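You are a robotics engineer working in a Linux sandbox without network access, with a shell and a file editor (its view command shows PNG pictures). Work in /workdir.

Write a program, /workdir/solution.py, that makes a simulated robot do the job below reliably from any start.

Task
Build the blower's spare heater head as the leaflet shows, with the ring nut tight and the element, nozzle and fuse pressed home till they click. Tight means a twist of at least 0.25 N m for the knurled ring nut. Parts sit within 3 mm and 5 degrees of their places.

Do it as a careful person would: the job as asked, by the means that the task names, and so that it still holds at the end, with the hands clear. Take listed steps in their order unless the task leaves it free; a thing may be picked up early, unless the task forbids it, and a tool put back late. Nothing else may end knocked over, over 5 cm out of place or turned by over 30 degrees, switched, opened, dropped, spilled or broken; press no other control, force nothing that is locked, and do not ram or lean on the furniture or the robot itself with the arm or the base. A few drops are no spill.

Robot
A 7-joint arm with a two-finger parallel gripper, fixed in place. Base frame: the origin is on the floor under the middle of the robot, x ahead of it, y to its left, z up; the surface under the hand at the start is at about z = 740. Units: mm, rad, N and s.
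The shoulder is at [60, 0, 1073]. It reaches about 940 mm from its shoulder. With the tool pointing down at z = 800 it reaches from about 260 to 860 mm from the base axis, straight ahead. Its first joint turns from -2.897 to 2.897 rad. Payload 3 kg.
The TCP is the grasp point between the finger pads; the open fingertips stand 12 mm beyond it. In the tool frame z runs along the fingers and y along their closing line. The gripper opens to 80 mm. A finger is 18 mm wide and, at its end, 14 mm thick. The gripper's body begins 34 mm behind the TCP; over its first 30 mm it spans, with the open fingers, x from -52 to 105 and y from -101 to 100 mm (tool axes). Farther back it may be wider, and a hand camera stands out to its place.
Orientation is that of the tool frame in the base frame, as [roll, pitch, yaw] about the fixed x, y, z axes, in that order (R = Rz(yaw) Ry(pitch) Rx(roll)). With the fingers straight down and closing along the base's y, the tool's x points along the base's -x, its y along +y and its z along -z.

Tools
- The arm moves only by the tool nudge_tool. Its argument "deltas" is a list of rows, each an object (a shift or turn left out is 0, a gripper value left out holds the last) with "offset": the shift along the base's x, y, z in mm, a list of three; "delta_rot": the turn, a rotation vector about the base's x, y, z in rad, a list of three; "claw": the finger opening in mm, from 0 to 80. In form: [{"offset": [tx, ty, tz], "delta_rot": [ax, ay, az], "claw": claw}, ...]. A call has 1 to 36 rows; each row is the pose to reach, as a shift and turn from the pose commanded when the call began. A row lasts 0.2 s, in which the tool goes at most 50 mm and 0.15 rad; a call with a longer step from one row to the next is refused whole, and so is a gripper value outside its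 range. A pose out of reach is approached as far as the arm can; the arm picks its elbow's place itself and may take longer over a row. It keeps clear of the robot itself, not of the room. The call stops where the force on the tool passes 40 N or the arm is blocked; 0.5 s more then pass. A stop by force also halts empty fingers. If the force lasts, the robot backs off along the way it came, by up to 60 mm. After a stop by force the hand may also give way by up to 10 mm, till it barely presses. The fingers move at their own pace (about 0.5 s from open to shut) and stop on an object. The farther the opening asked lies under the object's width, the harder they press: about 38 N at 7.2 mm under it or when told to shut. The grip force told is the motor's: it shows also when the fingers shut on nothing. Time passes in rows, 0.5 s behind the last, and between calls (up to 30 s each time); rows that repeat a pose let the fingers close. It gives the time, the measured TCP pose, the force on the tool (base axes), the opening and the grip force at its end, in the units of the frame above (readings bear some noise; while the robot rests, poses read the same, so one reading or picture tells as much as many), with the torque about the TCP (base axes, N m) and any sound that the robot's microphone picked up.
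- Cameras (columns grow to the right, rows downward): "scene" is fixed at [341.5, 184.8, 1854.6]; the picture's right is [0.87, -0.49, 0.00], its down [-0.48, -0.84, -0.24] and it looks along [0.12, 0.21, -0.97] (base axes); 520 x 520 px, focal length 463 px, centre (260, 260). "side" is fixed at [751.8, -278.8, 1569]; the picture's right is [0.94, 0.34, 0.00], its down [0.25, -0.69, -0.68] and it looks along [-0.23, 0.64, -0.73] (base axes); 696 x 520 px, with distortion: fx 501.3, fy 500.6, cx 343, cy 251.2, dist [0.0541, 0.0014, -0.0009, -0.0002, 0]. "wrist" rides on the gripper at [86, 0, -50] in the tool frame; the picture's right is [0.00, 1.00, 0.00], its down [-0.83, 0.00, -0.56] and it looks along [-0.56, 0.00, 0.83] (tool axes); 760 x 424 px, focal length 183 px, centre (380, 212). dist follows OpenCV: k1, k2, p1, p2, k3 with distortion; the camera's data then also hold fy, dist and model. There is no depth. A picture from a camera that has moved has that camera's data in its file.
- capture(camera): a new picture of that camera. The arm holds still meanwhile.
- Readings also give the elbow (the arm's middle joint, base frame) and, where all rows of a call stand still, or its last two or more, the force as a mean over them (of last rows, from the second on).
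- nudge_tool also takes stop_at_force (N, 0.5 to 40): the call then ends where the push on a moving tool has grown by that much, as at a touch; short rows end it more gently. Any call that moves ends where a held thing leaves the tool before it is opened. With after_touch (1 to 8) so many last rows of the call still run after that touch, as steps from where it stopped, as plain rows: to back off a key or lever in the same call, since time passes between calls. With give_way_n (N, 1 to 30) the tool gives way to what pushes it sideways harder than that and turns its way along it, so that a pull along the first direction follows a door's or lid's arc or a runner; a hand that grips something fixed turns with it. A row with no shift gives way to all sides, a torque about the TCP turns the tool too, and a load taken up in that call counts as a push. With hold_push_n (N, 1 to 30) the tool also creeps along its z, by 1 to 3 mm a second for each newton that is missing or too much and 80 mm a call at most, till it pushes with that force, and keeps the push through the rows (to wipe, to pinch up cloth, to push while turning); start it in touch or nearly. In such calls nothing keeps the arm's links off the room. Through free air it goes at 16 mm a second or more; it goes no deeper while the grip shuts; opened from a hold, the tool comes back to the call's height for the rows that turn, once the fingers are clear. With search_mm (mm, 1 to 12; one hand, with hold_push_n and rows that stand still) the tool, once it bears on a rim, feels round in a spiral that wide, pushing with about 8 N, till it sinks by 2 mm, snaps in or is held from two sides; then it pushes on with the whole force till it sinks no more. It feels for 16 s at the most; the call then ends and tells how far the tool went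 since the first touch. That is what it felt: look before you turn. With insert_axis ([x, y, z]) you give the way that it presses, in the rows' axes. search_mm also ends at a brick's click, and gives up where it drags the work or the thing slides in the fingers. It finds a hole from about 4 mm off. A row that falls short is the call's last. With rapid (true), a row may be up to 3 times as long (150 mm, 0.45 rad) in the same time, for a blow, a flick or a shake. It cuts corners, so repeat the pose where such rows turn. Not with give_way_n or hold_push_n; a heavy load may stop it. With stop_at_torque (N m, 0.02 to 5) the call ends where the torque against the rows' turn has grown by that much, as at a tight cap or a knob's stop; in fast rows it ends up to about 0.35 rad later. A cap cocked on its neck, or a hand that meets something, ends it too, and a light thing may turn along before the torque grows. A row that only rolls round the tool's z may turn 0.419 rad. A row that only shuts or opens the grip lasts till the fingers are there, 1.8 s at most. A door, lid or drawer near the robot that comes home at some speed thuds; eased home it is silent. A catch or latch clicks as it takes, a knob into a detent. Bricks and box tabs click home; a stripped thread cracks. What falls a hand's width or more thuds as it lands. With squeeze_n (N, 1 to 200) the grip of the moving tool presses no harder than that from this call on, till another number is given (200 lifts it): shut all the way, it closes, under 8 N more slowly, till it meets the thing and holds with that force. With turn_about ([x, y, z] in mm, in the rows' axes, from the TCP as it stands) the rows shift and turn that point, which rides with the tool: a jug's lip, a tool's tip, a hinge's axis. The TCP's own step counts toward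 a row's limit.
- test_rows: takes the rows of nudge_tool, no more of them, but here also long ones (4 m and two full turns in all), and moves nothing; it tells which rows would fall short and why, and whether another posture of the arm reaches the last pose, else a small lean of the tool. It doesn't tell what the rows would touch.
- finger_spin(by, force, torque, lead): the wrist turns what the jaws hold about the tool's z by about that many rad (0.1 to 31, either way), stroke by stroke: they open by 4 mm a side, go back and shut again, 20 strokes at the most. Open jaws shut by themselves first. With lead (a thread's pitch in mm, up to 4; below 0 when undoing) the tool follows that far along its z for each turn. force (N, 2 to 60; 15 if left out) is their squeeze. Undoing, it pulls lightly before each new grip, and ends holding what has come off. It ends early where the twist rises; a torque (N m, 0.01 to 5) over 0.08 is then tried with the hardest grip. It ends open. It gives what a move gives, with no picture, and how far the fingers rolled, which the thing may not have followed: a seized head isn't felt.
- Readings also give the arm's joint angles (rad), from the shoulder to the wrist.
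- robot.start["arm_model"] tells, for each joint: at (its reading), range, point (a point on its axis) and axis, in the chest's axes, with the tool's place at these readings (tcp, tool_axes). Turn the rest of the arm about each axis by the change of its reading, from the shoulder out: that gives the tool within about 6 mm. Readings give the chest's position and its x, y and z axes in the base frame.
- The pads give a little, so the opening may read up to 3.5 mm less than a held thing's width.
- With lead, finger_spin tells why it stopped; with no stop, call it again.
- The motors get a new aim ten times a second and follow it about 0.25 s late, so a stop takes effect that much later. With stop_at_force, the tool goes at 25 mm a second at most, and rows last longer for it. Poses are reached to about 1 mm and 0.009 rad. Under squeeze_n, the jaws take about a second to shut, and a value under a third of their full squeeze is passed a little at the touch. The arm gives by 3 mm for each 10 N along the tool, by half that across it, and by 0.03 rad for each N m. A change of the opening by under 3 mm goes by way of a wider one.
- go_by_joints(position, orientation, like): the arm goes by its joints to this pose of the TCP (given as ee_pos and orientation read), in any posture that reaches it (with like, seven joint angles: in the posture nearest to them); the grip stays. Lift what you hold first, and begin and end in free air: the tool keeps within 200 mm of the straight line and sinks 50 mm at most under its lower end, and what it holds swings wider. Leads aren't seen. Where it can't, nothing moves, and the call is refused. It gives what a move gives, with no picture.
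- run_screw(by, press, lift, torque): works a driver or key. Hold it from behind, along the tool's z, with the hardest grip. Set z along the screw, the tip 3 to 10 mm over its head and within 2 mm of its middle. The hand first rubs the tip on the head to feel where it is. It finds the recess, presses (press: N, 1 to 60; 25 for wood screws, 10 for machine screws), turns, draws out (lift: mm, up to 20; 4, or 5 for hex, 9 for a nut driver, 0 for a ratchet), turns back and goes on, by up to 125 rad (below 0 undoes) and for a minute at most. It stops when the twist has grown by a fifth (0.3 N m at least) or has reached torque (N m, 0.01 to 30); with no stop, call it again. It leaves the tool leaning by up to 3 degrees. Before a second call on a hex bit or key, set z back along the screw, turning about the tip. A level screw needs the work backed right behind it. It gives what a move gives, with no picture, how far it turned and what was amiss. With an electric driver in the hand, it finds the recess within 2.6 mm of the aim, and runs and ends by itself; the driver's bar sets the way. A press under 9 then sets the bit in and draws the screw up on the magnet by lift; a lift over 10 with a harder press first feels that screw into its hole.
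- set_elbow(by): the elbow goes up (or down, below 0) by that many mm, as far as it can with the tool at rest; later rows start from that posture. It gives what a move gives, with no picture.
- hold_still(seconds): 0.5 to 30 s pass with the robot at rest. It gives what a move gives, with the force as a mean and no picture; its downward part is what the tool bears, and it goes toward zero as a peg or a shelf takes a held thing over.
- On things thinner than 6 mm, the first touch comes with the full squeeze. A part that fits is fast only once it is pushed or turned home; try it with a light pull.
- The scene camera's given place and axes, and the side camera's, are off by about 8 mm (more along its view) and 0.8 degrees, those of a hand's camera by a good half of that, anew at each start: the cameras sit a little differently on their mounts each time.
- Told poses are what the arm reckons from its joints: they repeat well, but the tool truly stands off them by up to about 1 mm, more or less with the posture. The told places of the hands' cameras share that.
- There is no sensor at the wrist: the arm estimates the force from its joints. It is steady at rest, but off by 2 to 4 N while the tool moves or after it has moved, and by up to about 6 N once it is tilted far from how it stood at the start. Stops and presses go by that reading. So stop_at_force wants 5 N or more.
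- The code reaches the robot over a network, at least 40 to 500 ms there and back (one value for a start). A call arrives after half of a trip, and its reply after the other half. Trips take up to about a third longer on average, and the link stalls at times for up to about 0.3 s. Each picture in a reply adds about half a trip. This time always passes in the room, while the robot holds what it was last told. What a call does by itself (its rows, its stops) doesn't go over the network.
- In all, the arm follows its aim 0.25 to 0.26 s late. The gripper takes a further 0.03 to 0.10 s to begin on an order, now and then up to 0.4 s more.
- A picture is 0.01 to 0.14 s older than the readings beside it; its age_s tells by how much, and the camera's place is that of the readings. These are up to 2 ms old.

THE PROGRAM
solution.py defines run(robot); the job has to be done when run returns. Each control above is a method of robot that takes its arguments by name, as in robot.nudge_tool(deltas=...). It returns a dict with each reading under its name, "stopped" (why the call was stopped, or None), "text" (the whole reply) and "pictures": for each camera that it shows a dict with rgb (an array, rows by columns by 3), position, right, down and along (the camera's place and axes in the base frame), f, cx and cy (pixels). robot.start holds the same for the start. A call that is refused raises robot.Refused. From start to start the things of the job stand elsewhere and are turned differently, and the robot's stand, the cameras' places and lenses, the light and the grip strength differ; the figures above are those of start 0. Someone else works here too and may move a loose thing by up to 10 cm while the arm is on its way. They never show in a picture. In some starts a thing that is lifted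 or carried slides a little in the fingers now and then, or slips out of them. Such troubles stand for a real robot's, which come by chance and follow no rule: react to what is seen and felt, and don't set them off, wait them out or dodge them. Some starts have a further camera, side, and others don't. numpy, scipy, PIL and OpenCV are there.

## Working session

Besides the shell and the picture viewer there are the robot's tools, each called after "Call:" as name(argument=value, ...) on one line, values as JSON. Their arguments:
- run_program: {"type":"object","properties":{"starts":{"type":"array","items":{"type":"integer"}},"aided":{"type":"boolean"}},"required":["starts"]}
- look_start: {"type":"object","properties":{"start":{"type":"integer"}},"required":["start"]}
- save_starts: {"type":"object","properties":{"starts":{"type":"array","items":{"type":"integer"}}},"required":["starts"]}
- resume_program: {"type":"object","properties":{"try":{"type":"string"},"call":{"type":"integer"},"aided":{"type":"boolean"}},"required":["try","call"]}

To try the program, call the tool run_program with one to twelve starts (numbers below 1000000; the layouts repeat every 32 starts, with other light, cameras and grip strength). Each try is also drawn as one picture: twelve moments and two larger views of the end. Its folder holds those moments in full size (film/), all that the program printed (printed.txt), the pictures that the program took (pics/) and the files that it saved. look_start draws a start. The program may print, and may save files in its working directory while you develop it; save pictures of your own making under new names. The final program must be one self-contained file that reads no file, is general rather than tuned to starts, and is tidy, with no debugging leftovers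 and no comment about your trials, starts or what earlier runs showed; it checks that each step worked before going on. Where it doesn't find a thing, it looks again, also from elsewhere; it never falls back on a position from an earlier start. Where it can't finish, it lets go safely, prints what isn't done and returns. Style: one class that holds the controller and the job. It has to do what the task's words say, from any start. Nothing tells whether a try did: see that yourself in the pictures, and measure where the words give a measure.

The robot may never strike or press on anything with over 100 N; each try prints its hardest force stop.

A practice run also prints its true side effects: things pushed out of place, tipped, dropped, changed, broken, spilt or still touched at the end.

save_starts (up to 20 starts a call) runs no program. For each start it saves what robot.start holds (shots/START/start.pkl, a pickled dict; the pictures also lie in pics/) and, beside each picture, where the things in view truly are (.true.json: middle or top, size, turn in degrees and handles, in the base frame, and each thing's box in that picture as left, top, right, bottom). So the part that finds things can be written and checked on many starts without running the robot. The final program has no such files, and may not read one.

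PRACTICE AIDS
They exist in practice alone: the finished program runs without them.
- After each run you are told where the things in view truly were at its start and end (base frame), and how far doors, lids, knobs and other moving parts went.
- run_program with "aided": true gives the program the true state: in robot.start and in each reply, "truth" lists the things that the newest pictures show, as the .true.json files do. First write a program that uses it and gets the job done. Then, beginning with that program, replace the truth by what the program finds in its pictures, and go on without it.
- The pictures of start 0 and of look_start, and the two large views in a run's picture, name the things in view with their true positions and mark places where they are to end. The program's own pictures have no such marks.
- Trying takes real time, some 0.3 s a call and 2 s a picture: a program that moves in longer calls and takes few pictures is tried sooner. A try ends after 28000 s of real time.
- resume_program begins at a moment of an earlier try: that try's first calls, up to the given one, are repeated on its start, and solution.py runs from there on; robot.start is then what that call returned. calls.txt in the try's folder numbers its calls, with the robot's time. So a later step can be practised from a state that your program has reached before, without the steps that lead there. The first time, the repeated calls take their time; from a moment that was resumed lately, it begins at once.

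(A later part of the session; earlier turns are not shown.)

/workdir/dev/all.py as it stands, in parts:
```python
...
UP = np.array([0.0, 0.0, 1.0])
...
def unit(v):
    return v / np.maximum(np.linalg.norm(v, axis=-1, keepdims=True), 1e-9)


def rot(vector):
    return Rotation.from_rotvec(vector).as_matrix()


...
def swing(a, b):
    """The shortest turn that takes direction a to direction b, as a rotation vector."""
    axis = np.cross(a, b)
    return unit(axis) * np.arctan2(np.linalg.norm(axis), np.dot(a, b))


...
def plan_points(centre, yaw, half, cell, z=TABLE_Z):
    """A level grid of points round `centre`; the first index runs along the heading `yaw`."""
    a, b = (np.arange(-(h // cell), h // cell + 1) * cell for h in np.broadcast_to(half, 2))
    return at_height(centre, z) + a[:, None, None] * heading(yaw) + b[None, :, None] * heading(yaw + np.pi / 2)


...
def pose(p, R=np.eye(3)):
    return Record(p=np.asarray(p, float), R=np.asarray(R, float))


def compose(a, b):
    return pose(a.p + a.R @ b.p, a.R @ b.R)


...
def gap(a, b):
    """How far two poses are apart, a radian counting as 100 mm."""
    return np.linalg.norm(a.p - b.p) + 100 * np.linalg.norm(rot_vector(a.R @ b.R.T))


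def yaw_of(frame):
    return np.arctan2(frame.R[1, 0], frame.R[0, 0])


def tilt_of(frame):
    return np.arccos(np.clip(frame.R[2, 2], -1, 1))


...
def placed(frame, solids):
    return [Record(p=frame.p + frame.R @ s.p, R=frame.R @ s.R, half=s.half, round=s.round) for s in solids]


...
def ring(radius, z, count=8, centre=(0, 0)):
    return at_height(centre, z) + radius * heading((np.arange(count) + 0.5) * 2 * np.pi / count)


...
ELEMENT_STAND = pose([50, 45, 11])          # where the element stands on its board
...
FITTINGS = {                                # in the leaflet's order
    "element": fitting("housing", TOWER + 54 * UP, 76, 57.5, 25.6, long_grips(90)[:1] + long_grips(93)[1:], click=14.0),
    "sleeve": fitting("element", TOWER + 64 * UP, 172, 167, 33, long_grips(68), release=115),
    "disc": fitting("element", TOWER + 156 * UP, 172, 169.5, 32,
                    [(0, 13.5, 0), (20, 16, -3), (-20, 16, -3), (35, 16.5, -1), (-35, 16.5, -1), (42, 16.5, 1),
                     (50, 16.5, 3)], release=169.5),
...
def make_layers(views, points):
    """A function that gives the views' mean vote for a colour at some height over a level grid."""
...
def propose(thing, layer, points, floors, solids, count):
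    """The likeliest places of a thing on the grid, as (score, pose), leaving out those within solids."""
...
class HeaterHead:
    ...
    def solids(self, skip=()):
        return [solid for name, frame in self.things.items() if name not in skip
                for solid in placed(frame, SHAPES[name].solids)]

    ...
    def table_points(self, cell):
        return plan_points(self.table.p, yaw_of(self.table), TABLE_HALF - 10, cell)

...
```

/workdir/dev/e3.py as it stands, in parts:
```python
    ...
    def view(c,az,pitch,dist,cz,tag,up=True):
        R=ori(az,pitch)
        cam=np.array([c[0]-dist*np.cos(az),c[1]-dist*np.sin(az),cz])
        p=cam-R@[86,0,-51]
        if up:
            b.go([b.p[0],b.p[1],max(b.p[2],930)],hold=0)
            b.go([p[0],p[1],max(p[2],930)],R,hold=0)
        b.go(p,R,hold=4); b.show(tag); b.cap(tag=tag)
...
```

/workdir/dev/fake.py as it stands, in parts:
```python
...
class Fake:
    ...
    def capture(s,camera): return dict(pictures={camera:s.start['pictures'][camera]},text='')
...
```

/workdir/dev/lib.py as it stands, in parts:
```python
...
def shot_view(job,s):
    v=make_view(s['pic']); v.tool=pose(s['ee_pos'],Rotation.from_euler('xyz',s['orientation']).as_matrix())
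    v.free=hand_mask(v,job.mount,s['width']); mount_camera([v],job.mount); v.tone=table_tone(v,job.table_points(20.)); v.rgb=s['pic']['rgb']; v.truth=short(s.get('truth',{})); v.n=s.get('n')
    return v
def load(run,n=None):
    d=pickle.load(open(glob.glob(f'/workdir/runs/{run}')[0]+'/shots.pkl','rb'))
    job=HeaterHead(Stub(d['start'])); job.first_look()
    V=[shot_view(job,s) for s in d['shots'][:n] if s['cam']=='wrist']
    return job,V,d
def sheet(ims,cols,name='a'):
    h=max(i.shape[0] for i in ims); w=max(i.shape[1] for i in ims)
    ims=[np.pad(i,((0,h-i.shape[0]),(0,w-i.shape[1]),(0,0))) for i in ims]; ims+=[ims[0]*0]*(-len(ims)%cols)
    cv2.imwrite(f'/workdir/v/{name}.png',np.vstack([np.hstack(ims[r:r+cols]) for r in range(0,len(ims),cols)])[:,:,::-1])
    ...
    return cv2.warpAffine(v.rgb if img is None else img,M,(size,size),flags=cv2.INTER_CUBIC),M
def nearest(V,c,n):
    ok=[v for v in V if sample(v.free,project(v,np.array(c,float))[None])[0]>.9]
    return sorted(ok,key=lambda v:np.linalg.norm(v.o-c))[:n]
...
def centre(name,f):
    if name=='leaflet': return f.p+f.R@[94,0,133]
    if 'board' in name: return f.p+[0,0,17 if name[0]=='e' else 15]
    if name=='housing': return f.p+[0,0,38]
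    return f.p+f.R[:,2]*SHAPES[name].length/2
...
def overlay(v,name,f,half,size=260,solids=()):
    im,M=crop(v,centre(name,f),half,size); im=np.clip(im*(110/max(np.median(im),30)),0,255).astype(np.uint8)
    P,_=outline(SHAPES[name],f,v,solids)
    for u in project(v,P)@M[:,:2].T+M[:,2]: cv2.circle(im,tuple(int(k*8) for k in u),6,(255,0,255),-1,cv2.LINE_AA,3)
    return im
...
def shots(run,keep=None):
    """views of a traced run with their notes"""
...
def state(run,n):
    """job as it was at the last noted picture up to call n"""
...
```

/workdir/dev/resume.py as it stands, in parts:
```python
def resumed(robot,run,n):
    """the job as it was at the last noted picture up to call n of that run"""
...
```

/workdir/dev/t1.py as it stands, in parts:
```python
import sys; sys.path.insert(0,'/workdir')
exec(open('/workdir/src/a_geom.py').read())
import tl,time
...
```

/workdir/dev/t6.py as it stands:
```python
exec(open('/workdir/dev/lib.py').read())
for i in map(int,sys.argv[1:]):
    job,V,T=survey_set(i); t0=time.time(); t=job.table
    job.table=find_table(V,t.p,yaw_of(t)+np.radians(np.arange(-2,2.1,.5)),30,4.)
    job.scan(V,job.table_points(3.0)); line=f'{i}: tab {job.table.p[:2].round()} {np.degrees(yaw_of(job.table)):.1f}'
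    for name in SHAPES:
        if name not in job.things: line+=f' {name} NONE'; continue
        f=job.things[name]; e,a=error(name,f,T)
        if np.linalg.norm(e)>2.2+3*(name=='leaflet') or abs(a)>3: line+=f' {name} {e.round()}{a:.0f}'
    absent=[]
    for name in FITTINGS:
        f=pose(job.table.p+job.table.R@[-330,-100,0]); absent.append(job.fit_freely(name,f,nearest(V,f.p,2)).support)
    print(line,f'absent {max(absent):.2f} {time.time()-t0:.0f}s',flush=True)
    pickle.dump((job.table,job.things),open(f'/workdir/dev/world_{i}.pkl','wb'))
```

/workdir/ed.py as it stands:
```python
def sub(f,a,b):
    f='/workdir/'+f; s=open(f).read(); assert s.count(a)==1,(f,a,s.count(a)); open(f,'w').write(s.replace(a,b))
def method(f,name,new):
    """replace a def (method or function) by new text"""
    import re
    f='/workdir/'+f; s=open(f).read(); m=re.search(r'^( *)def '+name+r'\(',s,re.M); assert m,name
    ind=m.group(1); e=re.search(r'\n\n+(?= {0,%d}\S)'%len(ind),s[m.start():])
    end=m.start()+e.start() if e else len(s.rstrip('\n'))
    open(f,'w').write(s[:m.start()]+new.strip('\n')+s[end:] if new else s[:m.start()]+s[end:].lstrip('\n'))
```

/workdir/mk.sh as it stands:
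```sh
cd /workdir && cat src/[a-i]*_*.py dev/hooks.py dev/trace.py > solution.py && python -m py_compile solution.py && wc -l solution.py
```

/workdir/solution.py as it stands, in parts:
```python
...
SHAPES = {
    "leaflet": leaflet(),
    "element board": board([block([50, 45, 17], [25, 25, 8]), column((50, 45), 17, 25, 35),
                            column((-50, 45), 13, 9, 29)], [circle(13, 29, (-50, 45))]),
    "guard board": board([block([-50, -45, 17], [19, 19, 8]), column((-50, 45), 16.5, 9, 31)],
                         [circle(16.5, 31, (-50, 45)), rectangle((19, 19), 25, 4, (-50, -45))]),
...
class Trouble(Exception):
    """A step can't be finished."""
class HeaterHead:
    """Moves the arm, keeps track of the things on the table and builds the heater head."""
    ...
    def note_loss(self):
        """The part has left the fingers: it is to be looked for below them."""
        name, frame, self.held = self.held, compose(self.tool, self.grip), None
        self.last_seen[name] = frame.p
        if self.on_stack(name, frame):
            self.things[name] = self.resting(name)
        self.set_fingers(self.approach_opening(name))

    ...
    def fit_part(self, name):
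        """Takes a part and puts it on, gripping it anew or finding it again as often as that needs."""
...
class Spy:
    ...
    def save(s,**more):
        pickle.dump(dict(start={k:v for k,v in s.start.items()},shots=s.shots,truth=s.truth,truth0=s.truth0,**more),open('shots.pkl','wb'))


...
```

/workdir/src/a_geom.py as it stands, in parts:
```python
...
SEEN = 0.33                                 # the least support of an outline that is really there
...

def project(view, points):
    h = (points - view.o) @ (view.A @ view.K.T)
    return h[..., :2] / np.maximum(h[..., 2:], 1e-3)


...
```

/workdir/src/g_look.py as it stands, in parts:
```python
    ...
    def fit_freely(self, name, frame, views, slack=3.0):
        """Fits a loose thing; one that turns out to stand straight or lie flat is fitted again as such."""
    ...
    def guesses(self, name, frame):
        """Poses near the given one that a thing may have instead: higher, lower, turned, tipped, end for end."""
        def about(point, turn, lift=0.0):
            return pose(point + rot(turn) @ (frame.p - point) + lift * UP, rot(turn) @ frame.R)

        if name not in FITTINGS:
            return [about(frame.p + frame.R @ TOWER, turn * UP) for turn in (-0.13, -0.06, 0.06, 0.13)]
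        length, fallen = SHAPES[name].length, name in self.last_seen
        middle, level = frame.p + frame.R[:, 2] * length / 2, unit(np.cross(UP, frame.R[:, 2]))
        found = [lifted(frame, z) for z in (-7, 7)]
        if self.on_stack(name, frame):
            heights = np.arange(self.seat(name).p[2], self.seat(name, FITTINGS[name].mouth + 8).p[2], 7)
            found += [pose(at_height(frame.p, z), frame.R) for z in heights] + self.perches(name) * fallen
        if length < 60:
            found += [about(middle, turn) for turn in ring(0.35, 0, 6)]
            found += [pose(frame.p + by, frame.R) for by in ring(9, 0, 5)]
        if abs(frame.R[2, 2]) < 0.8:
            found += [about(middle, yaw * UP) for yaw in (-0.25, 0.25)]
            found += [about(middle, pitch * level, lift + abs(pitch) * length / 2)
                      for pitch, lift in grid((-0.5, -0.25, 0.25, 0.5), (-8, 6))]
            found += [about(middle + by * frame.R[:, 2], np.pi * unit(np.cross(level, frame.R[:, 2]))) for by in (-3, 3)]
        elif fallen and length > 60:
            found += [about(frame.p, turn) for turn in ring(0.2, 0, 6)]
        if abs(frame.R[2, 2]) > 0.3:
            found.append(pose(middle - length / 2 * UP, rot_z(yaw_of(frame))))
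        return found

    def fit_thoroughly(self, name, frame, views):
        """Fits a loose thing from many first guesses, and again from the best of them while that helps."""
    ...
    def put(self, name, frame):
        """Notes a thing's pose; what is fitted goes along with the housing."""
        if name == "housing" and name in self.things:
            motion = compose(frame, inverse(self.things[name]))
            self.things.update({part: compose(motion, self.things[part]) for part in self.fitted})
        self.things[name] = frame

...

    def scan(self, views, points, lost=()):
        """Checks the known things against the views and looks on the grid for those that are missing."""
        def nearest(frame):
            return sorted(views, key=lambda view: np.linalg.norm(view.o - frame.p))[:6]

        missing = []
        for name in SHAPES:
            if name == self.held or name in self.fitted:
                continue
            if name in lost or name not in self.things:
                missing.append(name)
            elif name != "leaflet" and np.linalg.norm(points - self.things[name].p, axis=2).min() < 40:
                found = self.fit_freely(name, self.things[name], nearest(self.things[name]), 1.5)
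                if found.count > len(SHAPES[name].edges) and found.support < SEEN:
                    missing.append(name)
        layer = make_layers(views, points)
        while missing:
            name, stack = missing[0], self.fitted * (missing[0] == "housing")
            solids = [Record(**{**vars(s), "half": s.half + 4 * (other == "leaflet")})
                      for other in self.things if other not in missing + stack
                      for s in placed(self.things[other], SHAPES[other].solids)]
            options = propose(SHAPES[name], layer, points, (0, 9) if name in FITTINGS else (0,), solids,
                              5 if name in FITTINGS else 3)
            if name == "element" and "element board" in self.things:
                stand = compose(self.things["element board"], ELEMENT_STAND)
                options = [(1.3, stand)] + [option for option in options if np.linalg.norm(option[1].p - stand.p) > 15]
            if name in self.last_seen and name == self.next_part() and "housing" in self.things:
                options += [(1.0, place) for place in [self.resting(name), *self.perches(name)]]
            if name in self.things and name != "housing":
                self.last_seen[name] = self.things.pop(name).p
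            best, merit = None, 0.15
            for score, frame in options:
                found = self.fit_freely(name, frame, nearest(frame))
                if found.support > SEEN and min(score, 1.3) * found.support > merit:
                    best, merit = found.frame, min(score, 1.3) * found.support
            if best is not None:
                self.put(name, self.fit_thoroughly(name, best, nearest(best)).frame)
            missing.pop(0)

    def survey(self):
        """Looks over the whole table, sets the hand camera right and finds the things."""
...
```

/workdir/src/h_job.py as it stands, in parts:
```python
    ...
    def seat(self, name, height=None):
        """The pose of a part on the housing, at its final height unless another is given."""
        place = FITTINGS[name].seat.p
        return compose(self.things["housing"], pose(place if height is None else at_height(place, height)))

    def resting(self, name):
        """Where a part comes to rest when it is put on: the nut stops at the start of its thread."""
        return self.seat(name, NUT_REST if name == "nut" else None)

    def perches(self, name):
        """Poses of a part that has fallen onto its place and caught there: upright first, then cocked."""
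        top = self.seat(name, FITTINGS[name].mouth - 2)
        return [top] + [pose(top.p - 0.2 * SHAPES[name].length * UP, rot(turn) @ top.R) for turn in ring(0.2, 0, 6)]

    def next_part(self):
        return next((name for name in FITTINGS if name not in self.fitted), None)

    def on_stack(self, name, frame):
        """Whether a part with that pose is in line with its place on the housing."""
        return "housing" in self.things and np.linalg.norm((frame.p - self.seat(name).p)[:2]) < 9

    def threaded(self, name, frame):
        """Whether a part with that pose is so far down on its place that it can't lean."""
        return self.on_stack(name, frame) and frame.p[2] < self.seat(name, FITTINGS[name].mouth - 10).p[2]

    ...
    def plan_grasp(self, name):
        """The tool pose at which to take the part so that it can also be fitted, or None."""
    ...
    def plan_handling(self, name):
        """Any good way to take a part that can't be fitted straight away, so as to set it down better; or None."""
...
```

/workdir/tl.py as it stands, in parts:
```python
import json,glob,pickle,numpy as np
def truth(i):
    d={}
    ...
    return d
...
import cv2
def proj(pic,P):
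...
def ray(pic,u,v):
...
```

View /workdir/v/a.png

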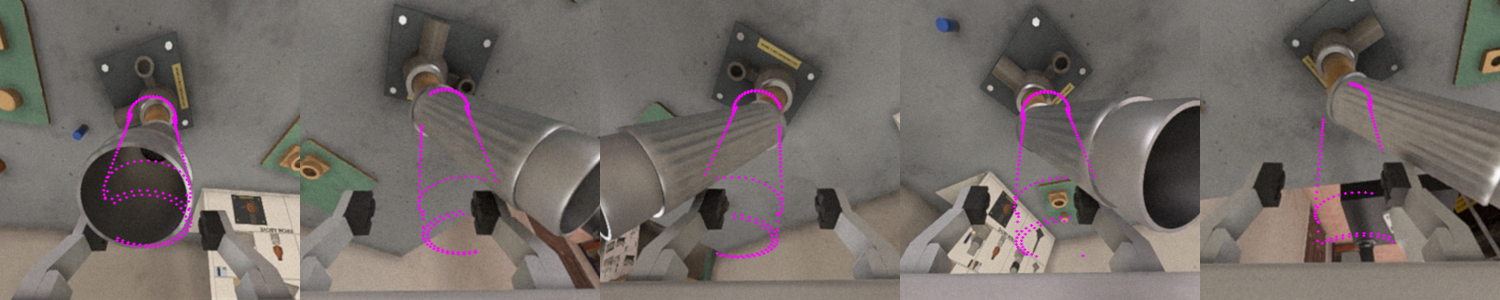

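```bash
cd /workdir && cat > dev/t56.py <<'EOF'
exec(open('/workdir/dev/lib.py').read())
d=pickle.load(open('/workdir/runs/043_start38/shots.pkl','rb'))
job=state('043_start38',168)
V=[shot_view(job,s) for s in d['shots'] if 152<s['n']<=168]
job.things.pop('guard'); R=[]
for z in (150,160,170):
  for a in (0.2,0.35,0.5):
    for turn in ring(a,0,10):
        f=job.fit_freely('guard',pose(job.seat('guard',z).p,rot(turn)),V[1:]); R.append((f.support,z,a,turn,f))
R.sort(key=lambda r:-r[0])
for s,z,a,turn,f in R[:8]: print(round(s,2),z,turn,f.frame.p-job.seat('guard',0).p,round(np.degrees(tilt_of(f.frame)),1),f.frame.R[:,2],round(f.least,2))
sheet([overlay(v,'guard',R[0][4].frame,110,300,job.solids(['guard'])) for v in V],5)
EOF
python dev/t56.py
```

```text
0.29 150 [ 0.48 -0.15  0.  ] [ -6.68  -6.1  143.55] 23.7 [-0.1  -0.39  0.92] 0.27
0.28 160 [ 0.48 -0.15  0.  ] [ -4.88  -9.48 154.65] 22.5 [-0.1  -0.37  0.92] 0.17
0.25 160 [ 0.29 -0.4   0.  ] [ -8.38  -3.45 155.01] 22.9 [-0.32 -0.22  0.92] 0.19
0.24 150 [0.33 0.11 0.  ] [ -7.08  -8.74 150.27] 19.1 [ 0.19 -0.27  0.94] 0.16
0.24 170 [ 0.29 -0.4   0.  ] [  5.65  -0.19 169.79] 34.6 [-0.49 -0.28  0.82] 0.21
0.24 150 [ 0.21 -0.28  0.  ] [ -7.23  -8.27 146.3 ] 13.9 [-0.19 -0.14  0.97] 0.23
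0.24 150 [ 0.29 -0.4   0.  ] [ -7.3   -8.2  146.95] 21.1 [-0.33 -0.15  0.93] 0.23
0.23 160 [0.33 0.11 0.  ] [ -4.25 -10.91 160.07] 18.7 [ 0.19 -0.26  0.95] 0.17
```

View /workdir/v/a.png

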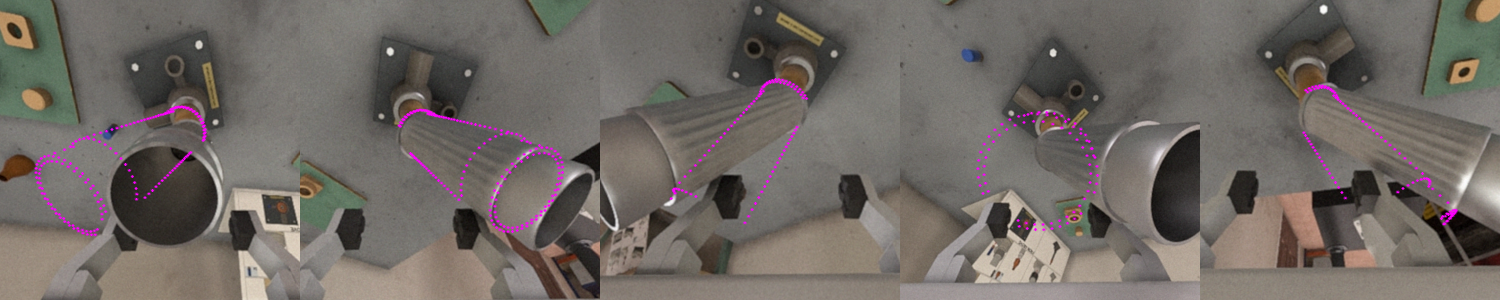

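```bash
cd /workdir && cat > dev/w7.py <<'EOF'


def run(robot):
    spy,job=resumed(robot,'043_start38',151)
    job.pops=1; job.width=80.; job.held='guard'; job.note_loss()
    def show():
        for cam in ('scene','wrist'):
            for t in robot.capture(camera=cam).get('truth',[]):
                if 'guard' in t['name'] and 'board' not in t['name']: print(cam,t['centre'],t['tilt'],t['foot_top_z'],t['yaw'])
    show()
    n=[0]; i0=HeaterHead.search
    def search(s,name):
        show(); n[0]+=1
        if n[0]>2: raise Trouble('enough')
        return i0(s,name)
    HeaterHead.search=search
    try: job.fit_part('guard')
    except Trouble as t: print(t)
    show(); spy.save()
EOF
sh mk.sh && cat dev/resume.py dev/w7.py >> solution.py
```

```text
2176 solution.py
```

Call:
resume_program(try="043_start38", call=152, aided=true)

```text
start 38: the program ran to its end; ended at 435 s after 74 calls; force stops 0; side effects: none; picture: runs/044_start38/film.png
truly, at the start (base frame, mm): heater housing middle [604.0, 127.0, 778.0], turned -154.0 degrees; mica sleeve middle [569.0, 361.0, 785.0], turned 40.0 degrees; diffuser disc middle [528.0, 278.0, 746.0], turned -109.0 degrees; ribbed guard middle [791.0, 61.0, 800.0], turned -137.0 degrees; heating element middle [675.0, 451.0, 810.0], turned -99.0 degrees; knurled ring nut middle [605.0, -183.0, 759.0], turned -111.0 degrees; copper nozzle middle [803.0, -195.0, 766.0], turned -134.0 degrees; thermal fuse middle [684.0, 11.0, 760.0], turned -106.0 degrees; element board middle [638.0, 507.0, 757.0], turned -99.0 degrees
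truly, at the end (base frame, mm): heater housing middle [604.0, 127.0, 778.0], turned -154.0 degrees; mica sleeve middle [613.0, 143.0, 849.0], turned 40.0 degrees; diffuser disc middle [613.0, 142.0, 902.0], turned -107.0 degrees; ribbed guard middle [614.0, 142.0, 877.0], turned -140.0 degrees; heating element middle [613.0, 143.0, 853.0], turned -154.0 degrees; knurled ring nut middle [605.0, -183.0, 759.0], turned -111.0 degrees; copper nozzle middle [803.0, -195.0, 766.0], turned -134.0 degrees; thermal fuse middle [684.0, 11.0, 760.0], turned -106.0 degrees; guard board middle [598.0, -152.0, 755.0], turned -90.0 degrees; element board middle [638.0, 507.0, 757.0], turned -99.0 degrees
scene [595.0, 136.0, 949.0] 20 [881.0, 1016.0] -140.0
wrist [595.0, 136.0, 949.0] 20 [881.0, 1016.0] -140.0
scene [595.0, 136.0, 949.0] 20 [881.0, 1016.0] -140.0
wrist [595.0, 136.0, 949.0] 20 [881.0, 1016.0] -140.0
scene [614.0, 142.0, 877.0] 0 [816.0, 937.0] -140.0
wrist [614.0, 142.0, 877.0] 0 [816.0, 937.0] -140.0
```

```bash
cd /workdir; ./lg 044_start38 . | grep -v swing | cut -c1-220 | head -50
```

```text
 153 277.6 note_loss guard at [612.3 141.4 1074.7]
 200 378.2 search guard [613.5 142.3 877.1] y-153.5 t0.0 Tguard [614 142 877] y-140 t0 [816 937]
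 207 410.6 inspect guard [613.7 142. 877.] y-153.5 t0.0 sup 0.50 Tguard [614 142 877] y-140 t0 [816 937]
 210 420.6 confirm True housing [603.7 127. 778.] y-153.9 t0.0 d[-0.14 -0.13 0.01] sup 0.51/156 Thousing [604 127 778] y-154 t0 [740 816]
 >> 217 430.9 ['heard: snap']
 218 431.9 press True z 924.3 foot None c1
 219 434.6 poke element c1
```

```bash
cd /workdir && cat > dev/t56.py <<'EOF'
exec(open('/workdir/dev/lib.py').read())
d=pickle.load(open('/workdir/runs/044_start38/shots.pkl','rb'))
print([(s['n'],s['truth']['ribbed guard']['centre'],s['truth']['ribbed guard']['tilt']) for s in d['shots']])
job=state('043_start38',168)
V=[shot_view(job,s) for s in d['shots'][:5]]
job.things.pop('guard')
ax=unit(np.array([-19,-6.5,0]))*np.sin(0.35)+UP*np.cos(0.35); true=pose(np.array([595,136,949.])-60.5*ax,rot(swing(UP,ax)))
for VV in V[:2],V[2:]:
    f=job.fit_freely('guard',true,VV); print('true',true.p-job.seat('guard',0).p,f.frame.p-job.seat('guard',0).p,f.frame.R[:,2],f.support,f.least,f.count)
    for a,n in ((0.2,6),(0.33,8),(0.33,12)):
      for z in (148,154):
        R=sorted((job.fit_freely('guard',pose(job.seat('guard',z).p,rot(turn)),VV) for turn in ring(a,0,n)),key=lambda f:-f.support)
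        print(a,n,z,[(round(f.support,2),round(gap(f.frame,true))) for f in R[:3]])
sheet([overlay(v,'guard',f.frame,110,300,job.solids(['guard'])) for v in V],5)
EOF
python dev/t56.py
```

```text
[(157, [595.0, 136.0, 949.0], 20), (160, [595.0, 136.0, 949.0], 20), (164, [595.0, 136.0, 949.0], 20), (167, [595.0, 136.0, 949.0], 20), (171, [595.0, 136.0, 949.0], 20), (175, [614.0, 142.0, 877.0], 0), (179, [614.0, 142.0, 877.0], 0), (183, [614.0, 142.0, 877.0], 0), (186, [614.0, 142.0, 877.0], 0), (190, [614.0, 142.0, 877.0], 0), (193, [614.0, 142.0, 877.0], 0), (196, [614.0, 142.0, 877.0], 0), (200, [614.0, 142.0, 877.0], 0), (204, [614.0, 142.0, 877.0], 0), (207, [614.0, 142.0, 877.0], 0), (210, [614.0, 142.0, 877.0], 0)]
true [  1.74  -0.03 152.2 ] [-18.11  -8.55 148.65] [-0.  0.  1.] 0.21201250406366162 0.19337259299888815 399
0.2 6 148 [(np.float64(0.18), 51), (np.float64(0.18), 49), (np.float64(0.17), 53)]
0.2 6 154 [(np.float64(0.22), 21), (np.float64(0.2), 32), (np.float64(0.19), 45)]
0.33 8 148 [(np.float64(0.21), 57), (np.float64(0.21), 61), (np.float64(0.19), 58)]
0.33 8 154 [(np.float64(0.22), 32), (np.float64(0.21), 57), (np.float64(0.21), 61)]
0.33 12 148 [(np.float64(0.22), 57), (np.float64(0.22), 58), (np.float64(0.2), 61)]
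0.33 12 154 [(np.float64(0.23), 54), (np.float64(0.22), 33), (np.float64(0.21), 57)]
true [  1.74  -0.03 152.2 ] [-16.93  -7.95 148.73] [-0.  0.  1.] 0.18923691646332141 0.17046235046551733 265
0.2 6 148 [(np.float64(0.24), 46), (np.float64(0.22), 45), (np.float64(0.21), 43)]
0.2 6 154 [(np.float64(0.25), 49), (np.float64(0.24), 42), (np.float64(0.24), 40)]
0.33 8 148 [(np.float64(0.19), 53), (np.float64(0.19), 50), (np.float64(0.19), 53)]
0.33 8 154 [(np.float64(0.2), 86), (np.float64(0.19), 51), (np.float64(0.19), 56)]
0.33 12 148 [(np.float64(0.2), 55), (np.float64(0.19), 58), (np.float64(0.19), 51)]
0.33 12 154 [(np.float64(0.22), 52), (np.float64(0.19), 56), (np.float64(0.19), 55)]
```

View /workdir/v/a.png

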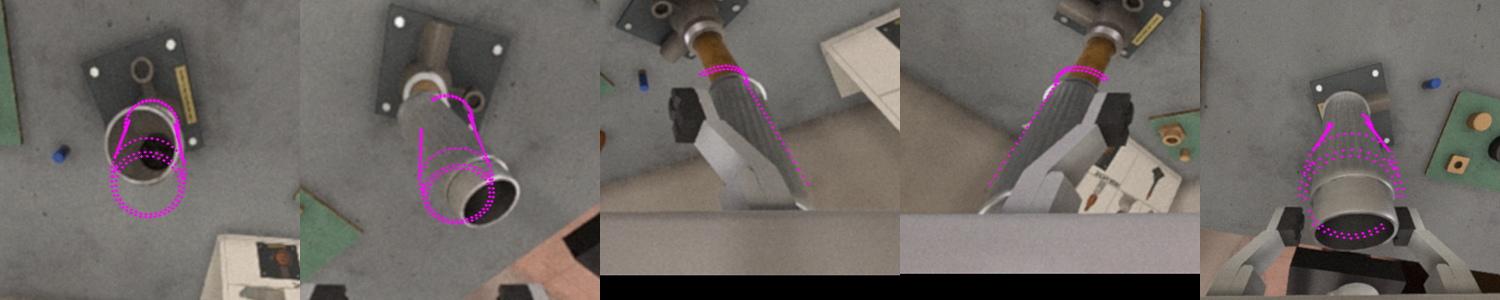

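```bash
cd /workdir && python - <<'EOF'
from ed import *
sub('src/h_job.py','''        return self.on_stack(name, frame) and frame.p[2] < self.seat(name, FITTINGS[name].mouth - 10).p[2]''','''        halfway = (FITTINGS[name].seat.p[2] + FITTINGS[name].mouth) / 2
        return self.on_stack(name, frame) and frame.p[2] < self.seat(name, halfway).p[2]''')
EOF
python dev/t56.py
```

```text
[(157, [595.0, 136.0, 949.0], 20), (160, [595.0, 136.0, 949.0], 20), (164, [595.0, 136.0, 949.0], 20), (167, [595.0, 136.0, 949.0], 20), (171, [595.0, 136.0, 949.0], 20), (175, [614.0, 142.0, 877.0], 0), (179, [614.0, 142.0, 877.0], 0), (183, [614.0, 142.0, 877.0], 0), (186, [614.0, 142.0, 877.0], 0), (190, [614.0, 142.0, 877.0], 0), (193, [614.0, 142.0, 877.0], 0), (196, [614.0, 142.0, 877.0], 0), (200, [614.0, 142.0, 877.0], 0), (204, [614.0, 142.0, 877.0], 0), (207, [614.0, 142.0, 877.0], 0), (210, [614.0, 142.0, 877.0], 0)]
true [  1.74  -0.03 152.2 ] [  2.41   0.41 152.25] [-0.33 -0.12  0.94] 0.5344156028342975 0.48238519397107105 336
0.2 6 148 [(np.float64(0.24), 37), (np.float64(0.24), 47), (np.float64(0.23), 26)]
0.2 6 154 [(np.float64(0.23), 31), (np.float64(0.22), 21), (np.float64(0.21), 46)]
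0.33 8 148 [(np.float64(0.53), 2), (np.float64(0.22), 30), (np.float64(0.2), 35)]
0.33 8 154 [(np.float64(0.53), 2), (np.float64(0.22), 32), (np.float64(0.21), 36)]
0.33 12 148 [(np.float64(0.54), 2), (np.float64(0.48), 6), (np.float64(0.22), 34)]
0.33 12 154 [(np.float64(0.54), 2), (np.float64(0.27), 18), (np.float64(0.22), 33)]
true [  1.74  -0.03 152.2 ] [  2.2    0.34 152.37] [-0.33 -0.12  0.94] 0.4963820644025679 0.5088270567328249 294
0.2 6 148 [(np.float64(0.39), 15), (np.float64(0.33), 31), (np.float64(0.3), 47)]
0.2 6 154 [(np.float64(0.41), 16), (np.float64(0.35), 30), (np.float64(0.32), 46)]
0.33 8 148 [(np.float64(0.5), 2), (np.float64(0.3), 26), (np.float64(0.3), 33)]
0.33 8 154 [(np.float64(0.5), 1), (np.float64(0.31), 27), (np.float64(0.3), 24)]
0.33 12 148 [(np.float64(0.5), 2), (np.float64(0.36), 11), (np.float64(0.35), 17)]
0.33 12 154 [(np.float64(0.5), 2), (np.float64(0.5), 3), (np.float64(0.35), 18)]
```

```bash
cd /workdir && python - <<'EOF'
from ed import *
sub('src/h_job.py',"pose(top.p - 0.2 * SHAPES[name].length * UP, rot(turn) @ top.R) for turn in ring(0.2, 0, 6)]","pose(top.p - SHAPES[name].length / 7 * UP, rot(turn) @ top.R) for turn in ring(0.33, 0, 12)]")
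EOF
sh mk.sh && cat dev/resume.py dev/w7.py >> solution.py
```

```text
2177 solution.py
```

Call:
resume_program(try="043_start38", call=152, aided=true)

```text
start 38: the program ran to its end; ended at 389 s after 65 calls; force stops 0; side effects: none; picture: runs/045_start38/film.png
truly, at the start (base frame, mm): heater housing middle [604.0, 127.0, 778.0], turned -154.0 degrees; mica sleeve middle [569.0, 361.0, 785.0], turned 40.0 degrees; diffuser disc middle [528.0, 278.0, 746.0], turned -109.0 degrees; ribbed guard middle [791.0, 61.0, 800.0], turned -137.0 degrees; heating element middle [675.0, 451.0, 810.0], turned -99.0 degrees; knurled ring nut middle [605.0, -183.0, 759.0], turned -111.0 degrees; copper nozzle middle [803.0, -195.0, 766.0], turned -134.0 degrees; thermal fuse middle [684.0, 11.0, 760.0], turned -106.0 degrees; element board middle [638.0, 507.0, 757.0], turned -99.0 degrees
truly, at the end (base frame, mm): heater housing middle [604.0, 127.0, 778.0], turned -154.0 degrees; mica sleeve middle [614.0, 143.0, 849.0], turned 37.0 degrees; diffuser disc middle [614.0, 143.0, 902.0], turned -112.0 degrees; ribbed guard middle [614.0, 143.0, 877.0], turned -142.0 degrees; knurled ring nut middle [605.0, -183.0, 759.0], turned -111.0 degrees; copper nozzle middle [803.0, -195.0, 766.0], turned -134.0 degrees; thermal fuse middle [684.0, 11.0, 760.0], turned -106.0 degrees; guard board middle [598.0, -152.0, 755.0], turned -90.0 degrees; element board middle [638.0, 507.0, 757.0], turned -99.0 degrees
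scene [595.0, 136.0, 949.0] 20 [881.0, 1016.0] -140.0
wrist [595.0, 136.0, 949.0] 20 [881.0, 1016.0] -140.0
scene [614.0, 143.0, 877.0] 0 [816.0, 937.0] -142.0
wrist [614.0, 143.0, 877.0] 0 [816.0, 937.0] -142.0
```

```bash
cd /workdir; ./lg 045_start38 . | grep -v swing | cut -c1-220 | head -40; cat src/c_table.py; cat src/*.py | awk 'length>120' | wc -l
```

```text
 153 277.5 note_loss guard at [612.3 141.4 1074.7]
 160 288.8 inspect guard [595.1 136.1 949.] y-153.3 t20.1 sup 0.53 Tguard [595 136 949] y-140 t20 [881 1016]
 163 306.1 confirm True guard [594.9 135.4 949.] y-153.3 t20.1 d[-0.14 -0.69 -0.02] sup 0.52/127 Tguard [595 136 949] y-140 t20 [881 1016]
 169 316.3 measure_grip None w43.7 [71.06 -0. 59.7] ax-50.12 -> [71.08 -0.13 59.95] ax-50.09 near 0.46/102 best 0.46 n8 guard [595.1 136. 1008.6] y-153.3 t19.9 Tguard [595 136 1008] y-141 t20 [941 1076]
 169 316.3 take guard True c7.0 w43.7 q[0.16 -0.09 -0.08 2.46 1.71 0.81 -2.55]
 172 320.1 measure_grip None w43.7 [71.08 -0.13 59.95] ax-50.09 -> [71.13 -0.22 60.] ax-50.11 near 0.47/102 best 0.47 n1 guard [613.1 142.5 1004.2] y-154.0 t0.4 Tguard [613 142 1004] y-142 t1 [943 1065]
 172 320.1 confirm None housing [603.8 127.2 778.] y-154.0 t0.0 d[0. 0. 0.] sup 0.00/0 Thousing [604 127 778] y-154 t0 [740 816]
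 172 320.1 confirm True sleeve [614.8 144.4 849.5] y-154.0 t0.0 d[1.92 1.66 0.01] sup 0.58/27 Tsleeve [614 143 849] y37 t0 [804 895]
 172 320.1 line_up [614.81 144.4 739.97] q[0.17 -0. -0.05 2.3 1.26 0.74 -1.96]
 >> 182 338.8 ["stopped in row 5: F
 182 338.8 sink False to 150.1 foot [0.09 -0.2 151.17] off [0.09 -0.2] lag [0. -0.4 -0.] F[0.5 -0.1 2.4] c0
 184 341.7 sink False to 149.4 foot [-0.4 -0.42 151.07] off [-0.4 -0.42] lag [-0.3 -0.4 1.8] F[-0.4 1.2 5.3] c0
 >> 186 345.0 ["stopped in row 6: F
 186 345.0 sink False to 148.8 foot [-0.25 -0.48 151.17] off [-0.25 -0.48] lag [-0.2 -0.5 -0.] F[-0.3 0.8 3.] c0
 >> 188 348.2 ["stopped in row 6: F
 188 348.2 sink False to 148.6 foot [-0.05 -0.48 151.07] off [-0.54 -0.98] lag [-0.4 -0.7 -0.] F[-0.3 1.3 3.2] c0
 >> 190 351.4 ["stopped in row 6: F
 190 351.4 sink False to 148.9 foot [-0.35 -0.38 151.07] off [0.14 -0.88] lag [0.4 -0.5 -0.] F[0.2 0.3 0.8] c0
 193 356.2 feed True
 201 371.2 confirm None housing [605.7 128.8 778.] y-154.0 t0.0 d[0. 0. 0.] sup 0.00/0 Thousing [604 127 778] y-154 t0 [740 816]
 201 371.2 confirm True guard [614.6 144.1 876.5] y-154.0 t0.0 d[-0.17 -0.31 0.] sup 0.57/141 Tguard [614 143 877] y-142 t0 [816 937]
 201 371.2 insert guard True c0
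 204 375.2 confirm True housing [603.4 127.5 778.] y-153.9 t0.0 d[-2.35 -1.36 0.01] sup 0.51/154 Thousing [604 127 778] y-154 t0 [740 816]
 >> 210 384.5 ['heard: snap']
 211 385.6 press True z 924.4 foot None c1
 212 388.2 poke element c1


# ---------------------------------------------------------------- the table and the hand camera

def hand_mask(view, mount, opening, load=()):
    """1 where the hand camera sees past the gripper and the convex pieces of its load."""
    camera = Record(o=mount.p, A=mount.R, K=view.K)
    free = np.ones(view.log.shape[:2], np.uint8)
    clouds = [grid(*[(-1, 1)] * 3) * (solid.half + 0.5) + solid.p for solid in hand_solids(opening)[5:]]
    for cloud in clouds + list(load):
        pixels = np.clip(project(camera, cloud), -3000, 3000)
        cv2.fillConvexPoly(free, cv2.convexHull(pixels.astype(np.int32)), 0)
    free[int(project(camera, np.array([22.0, 0, -33]))[1]):] = 0
    return cv2.erode(free, np.ones((7, 7)), borderValue=0).astype(np.float32)


def tones_at(view, points):
    """The tones that a view shows at points in space, and which of them it has in free sight."""
    pixels = project(view, points)
    return tones(sample(view.log, pixels)), sample(view.free, pixels) > 0.99


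def table_tone(view, points):
    """The commonest greyish colour that the view shows at those points."""
    t, seen = tones_at(view, points)
    t = t[seen & (np.abs(t[..., 1:]) < 0.2).all(-1)]
    if len(t) < 20:
        return np.median(tones(view.log[::8, ::8]).reshape(-1, 3), 0)
    near = (np.abs(t - t[::1 + len(t) // 200, None]) < [0.15, 0.03, 0.03]).all(2)
    return np.median(t[near[near.sum(1).argmax()]], 0)


def like_table(t):
    return np.clip(1.5 * (1.1 - np.linalg.norm(t / [0.35, 0.07, 0.07], axis=-1)), -1, 1)


def like_board(t):
    return np.clip((np.minimum(-t[..., 1], -t[..., 2]) - 0.07) / 0.06, 0, 1)


def find_table(views, centre, yaws, slack, cell):
    """The frame of the rectangle that best holds the table's colour; x points away from the robot."""
    size, band = (TABLE_HALF // cell).astype(int) * 2 + 1, int(60 // cell) * 2
    found = []
    for yaw in yaws:
        points = plan_points(centre, yaw, TABLE_HALF + slack + 70, cell)
        votes = np.zeros(points.shape[:2], np.float32)
        for view in views:
            t, seen = tones_at(view, points)
            votes += np.maximum(like_table(t - view.tone), 2 * like_board(t - view.tone) - 1) * seen
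        inner, middle, outer = (cv2.boxFilter(votes, -1, (size + k * band)[::-1].tolist(), normalize=False,
                                              borderType=cv2.BORDER_CONSTANT) for k in (-1, 0, 1))
        score = 3 * middle - outer - 0.9 * inner
        found.append((score.max(), points.reshape(-1, 3)[score.argmax()], yaw))
    _, centre, yaw = max(found, key=lambda f: f[0])
    return pose(centre, rot_z(yaw if centre @ heading(yaw) > 0 else yaw + np.pi))


def mount_camera(views, mount):
    for view in views:
        camera = compose(view.tool, mount)
        view.o, view.A = camera.p, camera.R


def table_marks(view, points, cell):
    """The fine pattern of the bare table on a level grid, and where the view shows it well."""
    t, seen = tones_at(view, points)
    d = points - view.o
    plain = like_table(cv2.GaussianBlur(t, (0, 0), 3 / cell) - view.tone) > 0
    good = seen & plain & (np.hypot(d[..., 0], d[..., 1]) < -1.15 * d[..., 2])
    pattern = cv2.GaussianBlur(t[..., 0], (0, 0), 1.2) - cv2.GaussianBlur(t[..., 0], (0, 0), 5)
    return pattern, cv2.erode((good & (pattern < 0.06)).astype(np.uint8), np.ones((25, 25)), borderValue=0)


def peak_offset(before, peak, after):
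    return 0.5 * (before - after) / np.minimum(before - 2 * peak + after, -1e-9)


def match_marks(a, b, reach, half=10):
    """Grid places (row, column) of the same marks in two patterns."""
    both, edge = a[1] & b[1], half + reach + 1
    both[:edge] = both[-edge:] = both[:, :edge] = both[:, -edge:] = 0
    corners = cv2.goodFeaturesToTrack(a[0], 80, 0.01, 12, mask=both, blockSize=7)
    pairs = []
    for x, y in [] if corners is None else corners[:, 0].astype(int):
        fit = cv2.matchTemplate(b[0][y - edge + 1:y + edge, x - edge + 1:x + edge],
                                a[0][y - half:y + half + 1, x - half:x + half + 1], cv2.TM_CCOEFF_NORMED)
        j, i = np.unravel_index(fit.argmax(), fit.shape)
        if fit[j, i] > 0.72 and 0 < min(i, j) and max(i, j) < 2 * reach:
            pairs.append([[y, x], [y + j - reach + peak_offset(*fit[j - 1:j + 2, i]),
                                   x + i - reach + peak_offset(*fit[j, i - 1:i + 2])]])
    return np.array(pairs).reshape(-1, 2, 2)


def align_by_marks(views, mount, points, slack, give):
    """The hand camera's pose on the tool that makes the table's marks agree between the views."""
    def shifted(x):
        return compose(pose(x[:3], rot(x[3:] / 100)), mount)

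    def misfit(x):
        mount_camera(views, shifted(x))
        gaps = [(onto_level(a, pa, TABLE_Z) - onto_level(b, pb, TABLE_Z))[:, :2].ravel() for a, pa, b, pb in pairs]
        return np.concatenate(gaps + [x / np.repeat([give, 3], 3)])

    steps = np.array([points[1, 0], points[0, 1]]) - points[0, 0]
    cell, x, pairs = np.linalg.norm(steps[0]), np.zeros(6), []
    mount_camera(views, mount)
    marks = [table_marks(view, points, cell) for view in views]
    for i, j in itertools.combinations(range(len(views)), 2):
        places = points[0, 0] + match_marks(marks[i], marks[j], int(slack / cell)) @ steps
        pairs.append((views[i], project(views[i], places[:, 0]), views[j], project(views[j], places[:, 1])))
    for scale in (2.0, 0.4):
        x = least_squares(misfit, x, loss="cauchy", f_scale=scale).x
    return shifted(x)


def align_by_fingers(views, mount):
    """The hand camera's place on the tool that puts the wide open fingers where the views show them."""
    lines = np.array([[(8.78, 40.5, 9.61), (8.78, 47, 9.61)], [(8.78, 49.38, -4), (8.78, 49.38, 7.5)],
                      [(8.78, 54.36, -4), (8.78, 54.36, 7.5)], [(9.28, 57.08, -8.71), (10.28, 63.58, -19.71)],
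                      [(6.5, 48.19, -5.65), (-6.5, 48.19, -5.65)], [(-8.82, 42, -5.42), (-8.82, 46.5, -5.42)],
                      [(10.48, 65.19, -24), (10.48, 65.19, -30)]])
    fingers = Record(edges=np.vstack([segment(a * [1, side, 1], b * [1, side, 1], 7) for a, b in lines for side in (-1, 1)]),
                     walls=[], inner=[], bore=None, core=np.zeros((1, 3)))
    views = [Record(o=mount.p, A=mount.R, K=view.K, soft=view.soft, free=np.ones_like(view.free)) for view in views]
    fit = fit_outline(fingers, pose(np.zeros(3)), views, [1.5, 1.5, 1.5, 1e-4, 1e-4, 1e-4])
    return compose(inverse(fit.frame), mount) if fit.support > 0.5 else mount


def calibrate(views, mount, points):
    for slack, give in ((22, 20.0), (5, 0.01)):
        mount = align_by_fingers(views, align_by_marks(views, mount, points, slack, give))
    mount_camera(views, mount)
    return mount
24
```

```bash
cd /workdir && cat > dev/t57.py <<'EOF'
exec(open('/workdir/dev/lib.py').read())
d=pickle.load(open('/workdir/runs/043_start38/shots.pkl','rb'))
job=state('043_start38',232)
V=[shot_view(job,s) for s in d['shots'] if 204<s['n']<=232]
job.things.pop('guard',None)
points=plan_points(job.things['housing'].p,yaw_of(job.table),210,3.0)
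layer=make_layers(V,points)
near=lambda f: sorted(V,key=lambda v:np.linalg.norm(v.o-f.p))[:6]
best=None
for floors in ((0,9),(30,)):
    for s,f in propose(SHAPES['guard'],layer,points,floors,job.solids(),5):
        t=time.time(); g=job.fit_freely('guard',f,near(f)); h=g
        if np.linalg.norm((centre('guard',f)-[605,63,0])[:2])<40: h=job.fit_thoroughly('guard',f,near(f))
        print(floors,round(s,2),centre('guard',f),round(np.degrees(tilt_of(f))),round(g.support,2),'->',centre('guard',h.frame),round(np.degrees(tilt_of(h.frame))),round(h.support,2),round(time.time()-t))
        if best is None or h.support>best.support: best=h
sheet([overlay(v,'guard',best.frame,110,300,job.solids(['guard'])) for v in near(best.frame)],3)
EOF
python dev/t57.py
```

```text
(0, 9) 0.33 [579.79  88.18 809.5 ] 0 0.23 -> [585.86 102.36 804.1 ] 168 0.29 4
(0, 9) 0.29 [615.79 103.18 809.5 ] 0 0.26 -> [611.26 104.15 808.16] 0 0.26 0
(0, 9) 0.23 [789.79 313.18 800.5 ] 0 0.14 -> [784.98 313.05 802.4 ] 0 0.14 0
(0, 9) 0.21 [618.79 178.18 800.5 ] 0 0.19 -> [619.1  179.24 798.33] 0 0.19 0
(0, 9) 0.21 [585.79 -46.82 800.5 ] 0 0.14 -> [585.72 -47.25 798.35] 0 0.14 0
(0, 9) 0.35 [611.36  67.02 773.5 ] 90 0.27 -> [603.38  71.38 774.85] 90 0.28 5
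(0, 9) 0.3 [602.23  37.34 773.5 ] 90 0.19 -> [595.5   27.61 796.08] 68 0.25 9
(0, 9) 0.29 [596.36  64.34 764.5 ] 90 0.21 -> [606.23  78.33 803.48] 127 0.34 13
(0, 9) 0.29 [600.79  82.23 764.5 ] 90 0.15 -> [603.93  78.92 802.81] 126 0.31 9
(0, 9) 0.29 [600.79  28.23 773.5 ] 90 0.2 -> [604.35  28.57 802.06] 70 0.27 10
(30,) 0.33 [618.79 100.18 830.5 ] 0 0.2 -> [609.71 112.54 820.36] 14 0.31 7
(30,) 0.33 [618.79 -73.82 830.5 ] 0 0.14 -> [620.02 -70.57 829.71] 0 0.14 0
(30,) 0.3 [771.79 280.18 830.5 ] 0 0.14 -> [769.57 279.28 830.61] 0 0.14 0
(30,) 0.28 [585.79  85.18 830.5 ] 0 0.26 -> [587.35  92.53 830.7 ] 10 0.26 4
(30,) 0.42 [600.79  46.13 794.5 ] 90 0.21 -> [598.54  65.79 818.01] 120 0.27 10
(30,) 0.41 [600.79  43.23 794.5 ] 90 0.23 -> [597.86  58.49 798.94] 122 0.32 12
(30,) 0.41 [600.79  73.23 794.5 ] 90 0.25 -> [602.78  79.51 816.51] 66 0.3 10
(30,) 0.37 [596.23  40.34 794.5 ] 90 0.2 -> [596.9   38.01 816.41] 100 0.22 5
(30,) 0.37 [611.36  58.02 794.5 ] 90 0.21 -> [604.9   68.35 781.27] 90 0.29 9
```

View /workdir/v/a.png

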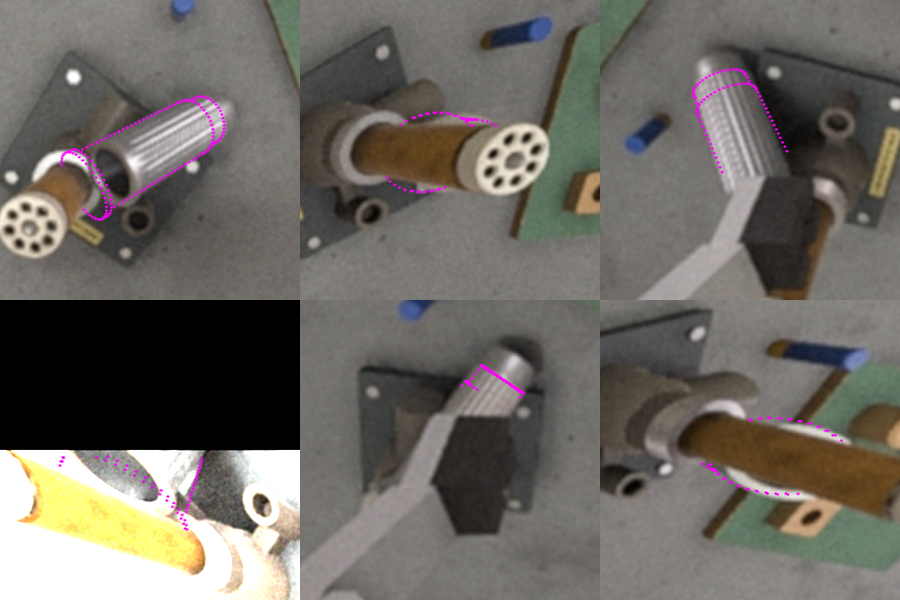

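```bash
cd /workdir && python - <<'EOF'
from ed import *
sub('src/g_look.py','''            found += [about(middle, yaw * UP) for yaw in (-0.25, 0.25)]
''','''            found += [about(middle, yaw * UP) for yaw in (-0.25, 0.25)]
            found += [pose(frame.p + by * length * frame.R[:, 2], frame.R) for by in (-0.13, 0.13)]
''')
method('src/g_look.py','scan','''    def scan(self, views, points, lost=()):
        """Checks the known things against the views and looks on the grid for those that are missing."""
        missing = []
        for name in SHAPES:
            if name == self.held or name in self.fitted:
                continue
            if name in lost or name not in self.things:
                missing.append(name)
            elif name != "leaflet" and np.linalg.norm(points - self.things[name].p, axis=2).min() < 40:
                found = self.fit_freely(name, self.things[name], nearest(views, self.things[name]), 1.5)
                if found.count > len(SHAPES[name].edges) and found.support < SEEN:
                    missing.append(name)
        layer = make_layers(views, points)
        for k, name in enumerate(missing):
            options = self.candidates(name, layer, points, missing[k:] + self.fitted * (name == "housing"))
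            if name in self.things and name != "housing":
                self.last_seen[name] = self.things.pop(name).p
            best, merit = None, 0.15
            for score, frame in options:
                found = self.fit_freely(name, frame, nearest(views, frame))
                if found.support > SEEN and min(score, 1.3) * found.support > merit:
                    best, merit = found.frame, min(score, 1.3) * found.support
            if best is None and name in lost:
                best = self.find_leaning(name, [frame for _, frame in options], views)
            if best is not None:
                self.put(name, self.fit_thoroughly(name, best, nearest(views, best)).frame)

    def candidates(self, name, layer, points, unsure):
        """Likely poses of a thing as (score, pose), clear of all others except those whose places are unsure."""
        solids = [Record(**{**vars(s), "half": s.half + 4 * (other == "leaflet")})
                  for other, frame in self.things.items() if other not in unsure
                  for s in placed(frame, SHAPES[other].solids)]
        floors, count = ((0, 9), 5) if name in FITTINGS else ((0,), 3)
        options = propose(SHAPES[name], layer, points, floors, solids, count)
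        if name == "element" and "element board" in self.things:
            stand = compose(self.things["element board"], ELEMENT_STAND)
            options = [(1.3, stand)] + [option for option in options if np.linalg.norm(option[1].p - stand.p) > 15]
        if name in self.last_seen and name == self.next_part() and "housing" in self.things:
            options += [(1.0, place) for place in [self.resting(name), *self.perches(name)]]
        return options

    def find_leaning(self, name, frames, views):
        """The pose of a part that leans on the housing, starting from those poses that lie flat by it; or None."""
        for frame in frames if name in FITTINGS and "housing" in self.things else ():
            if tilt_of(frame) > 1 and np.linalg.norm(frame.p - self.things["housing"].p) < 190:
                found = self.fit_thoroughly(name, frame, nearest(views, frame))
                if found.support > SEEN + 0.07:
                    return found.frame
        return None
''')
sub('src/a_geom.py','''def project(view, points):''','''def nearest(views, frame):
    return sorted(views, key=lambda view: np.linalg.norm(view.o - frame.p))[:6]


def project(view, points):''')
sub('dev/lib.py','def nearest(V,c,n):','def nearest_free(V,c,n):')
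EOF
cat > dev/t57.py <<'EOF'
exec(open('/workdir/dev/lib.py').read())
d=pickle.load(open('/workdir/runs/043_start38/shots.pkl','rb'))
for lo,hi in ((204,232),(168,204)):
    job=state('043_start38',232)
    V=[shot_view(job,s) for s in d['shots'] if lo<s['n']<=hi]
    job.things.pop('guard',None); t=time.time()
    job.scan(V,job.table_points(3.0),lost=['guard'])
    g=job.things.get('guard'); print(round(time.time()-t),g and (centre('guard',g),np.degrees(tilt_of(g))))
    if g:
        p=job.plan_grasp('guard'); print('grasp',p and p.cost)
        if not p: p=job.plan_handling('guard'); print('handling',p and p.cost)
EOF
python dev/t57.py; grep -n "nearest(" dev/t6.py
```

```text
7 None
35 None
12:        f=pose(job.table.p+job.table.R@[-330,-100,0]); absent.append(job.fit_freely(name,f,nearest(V,f.p,2)).support)
```

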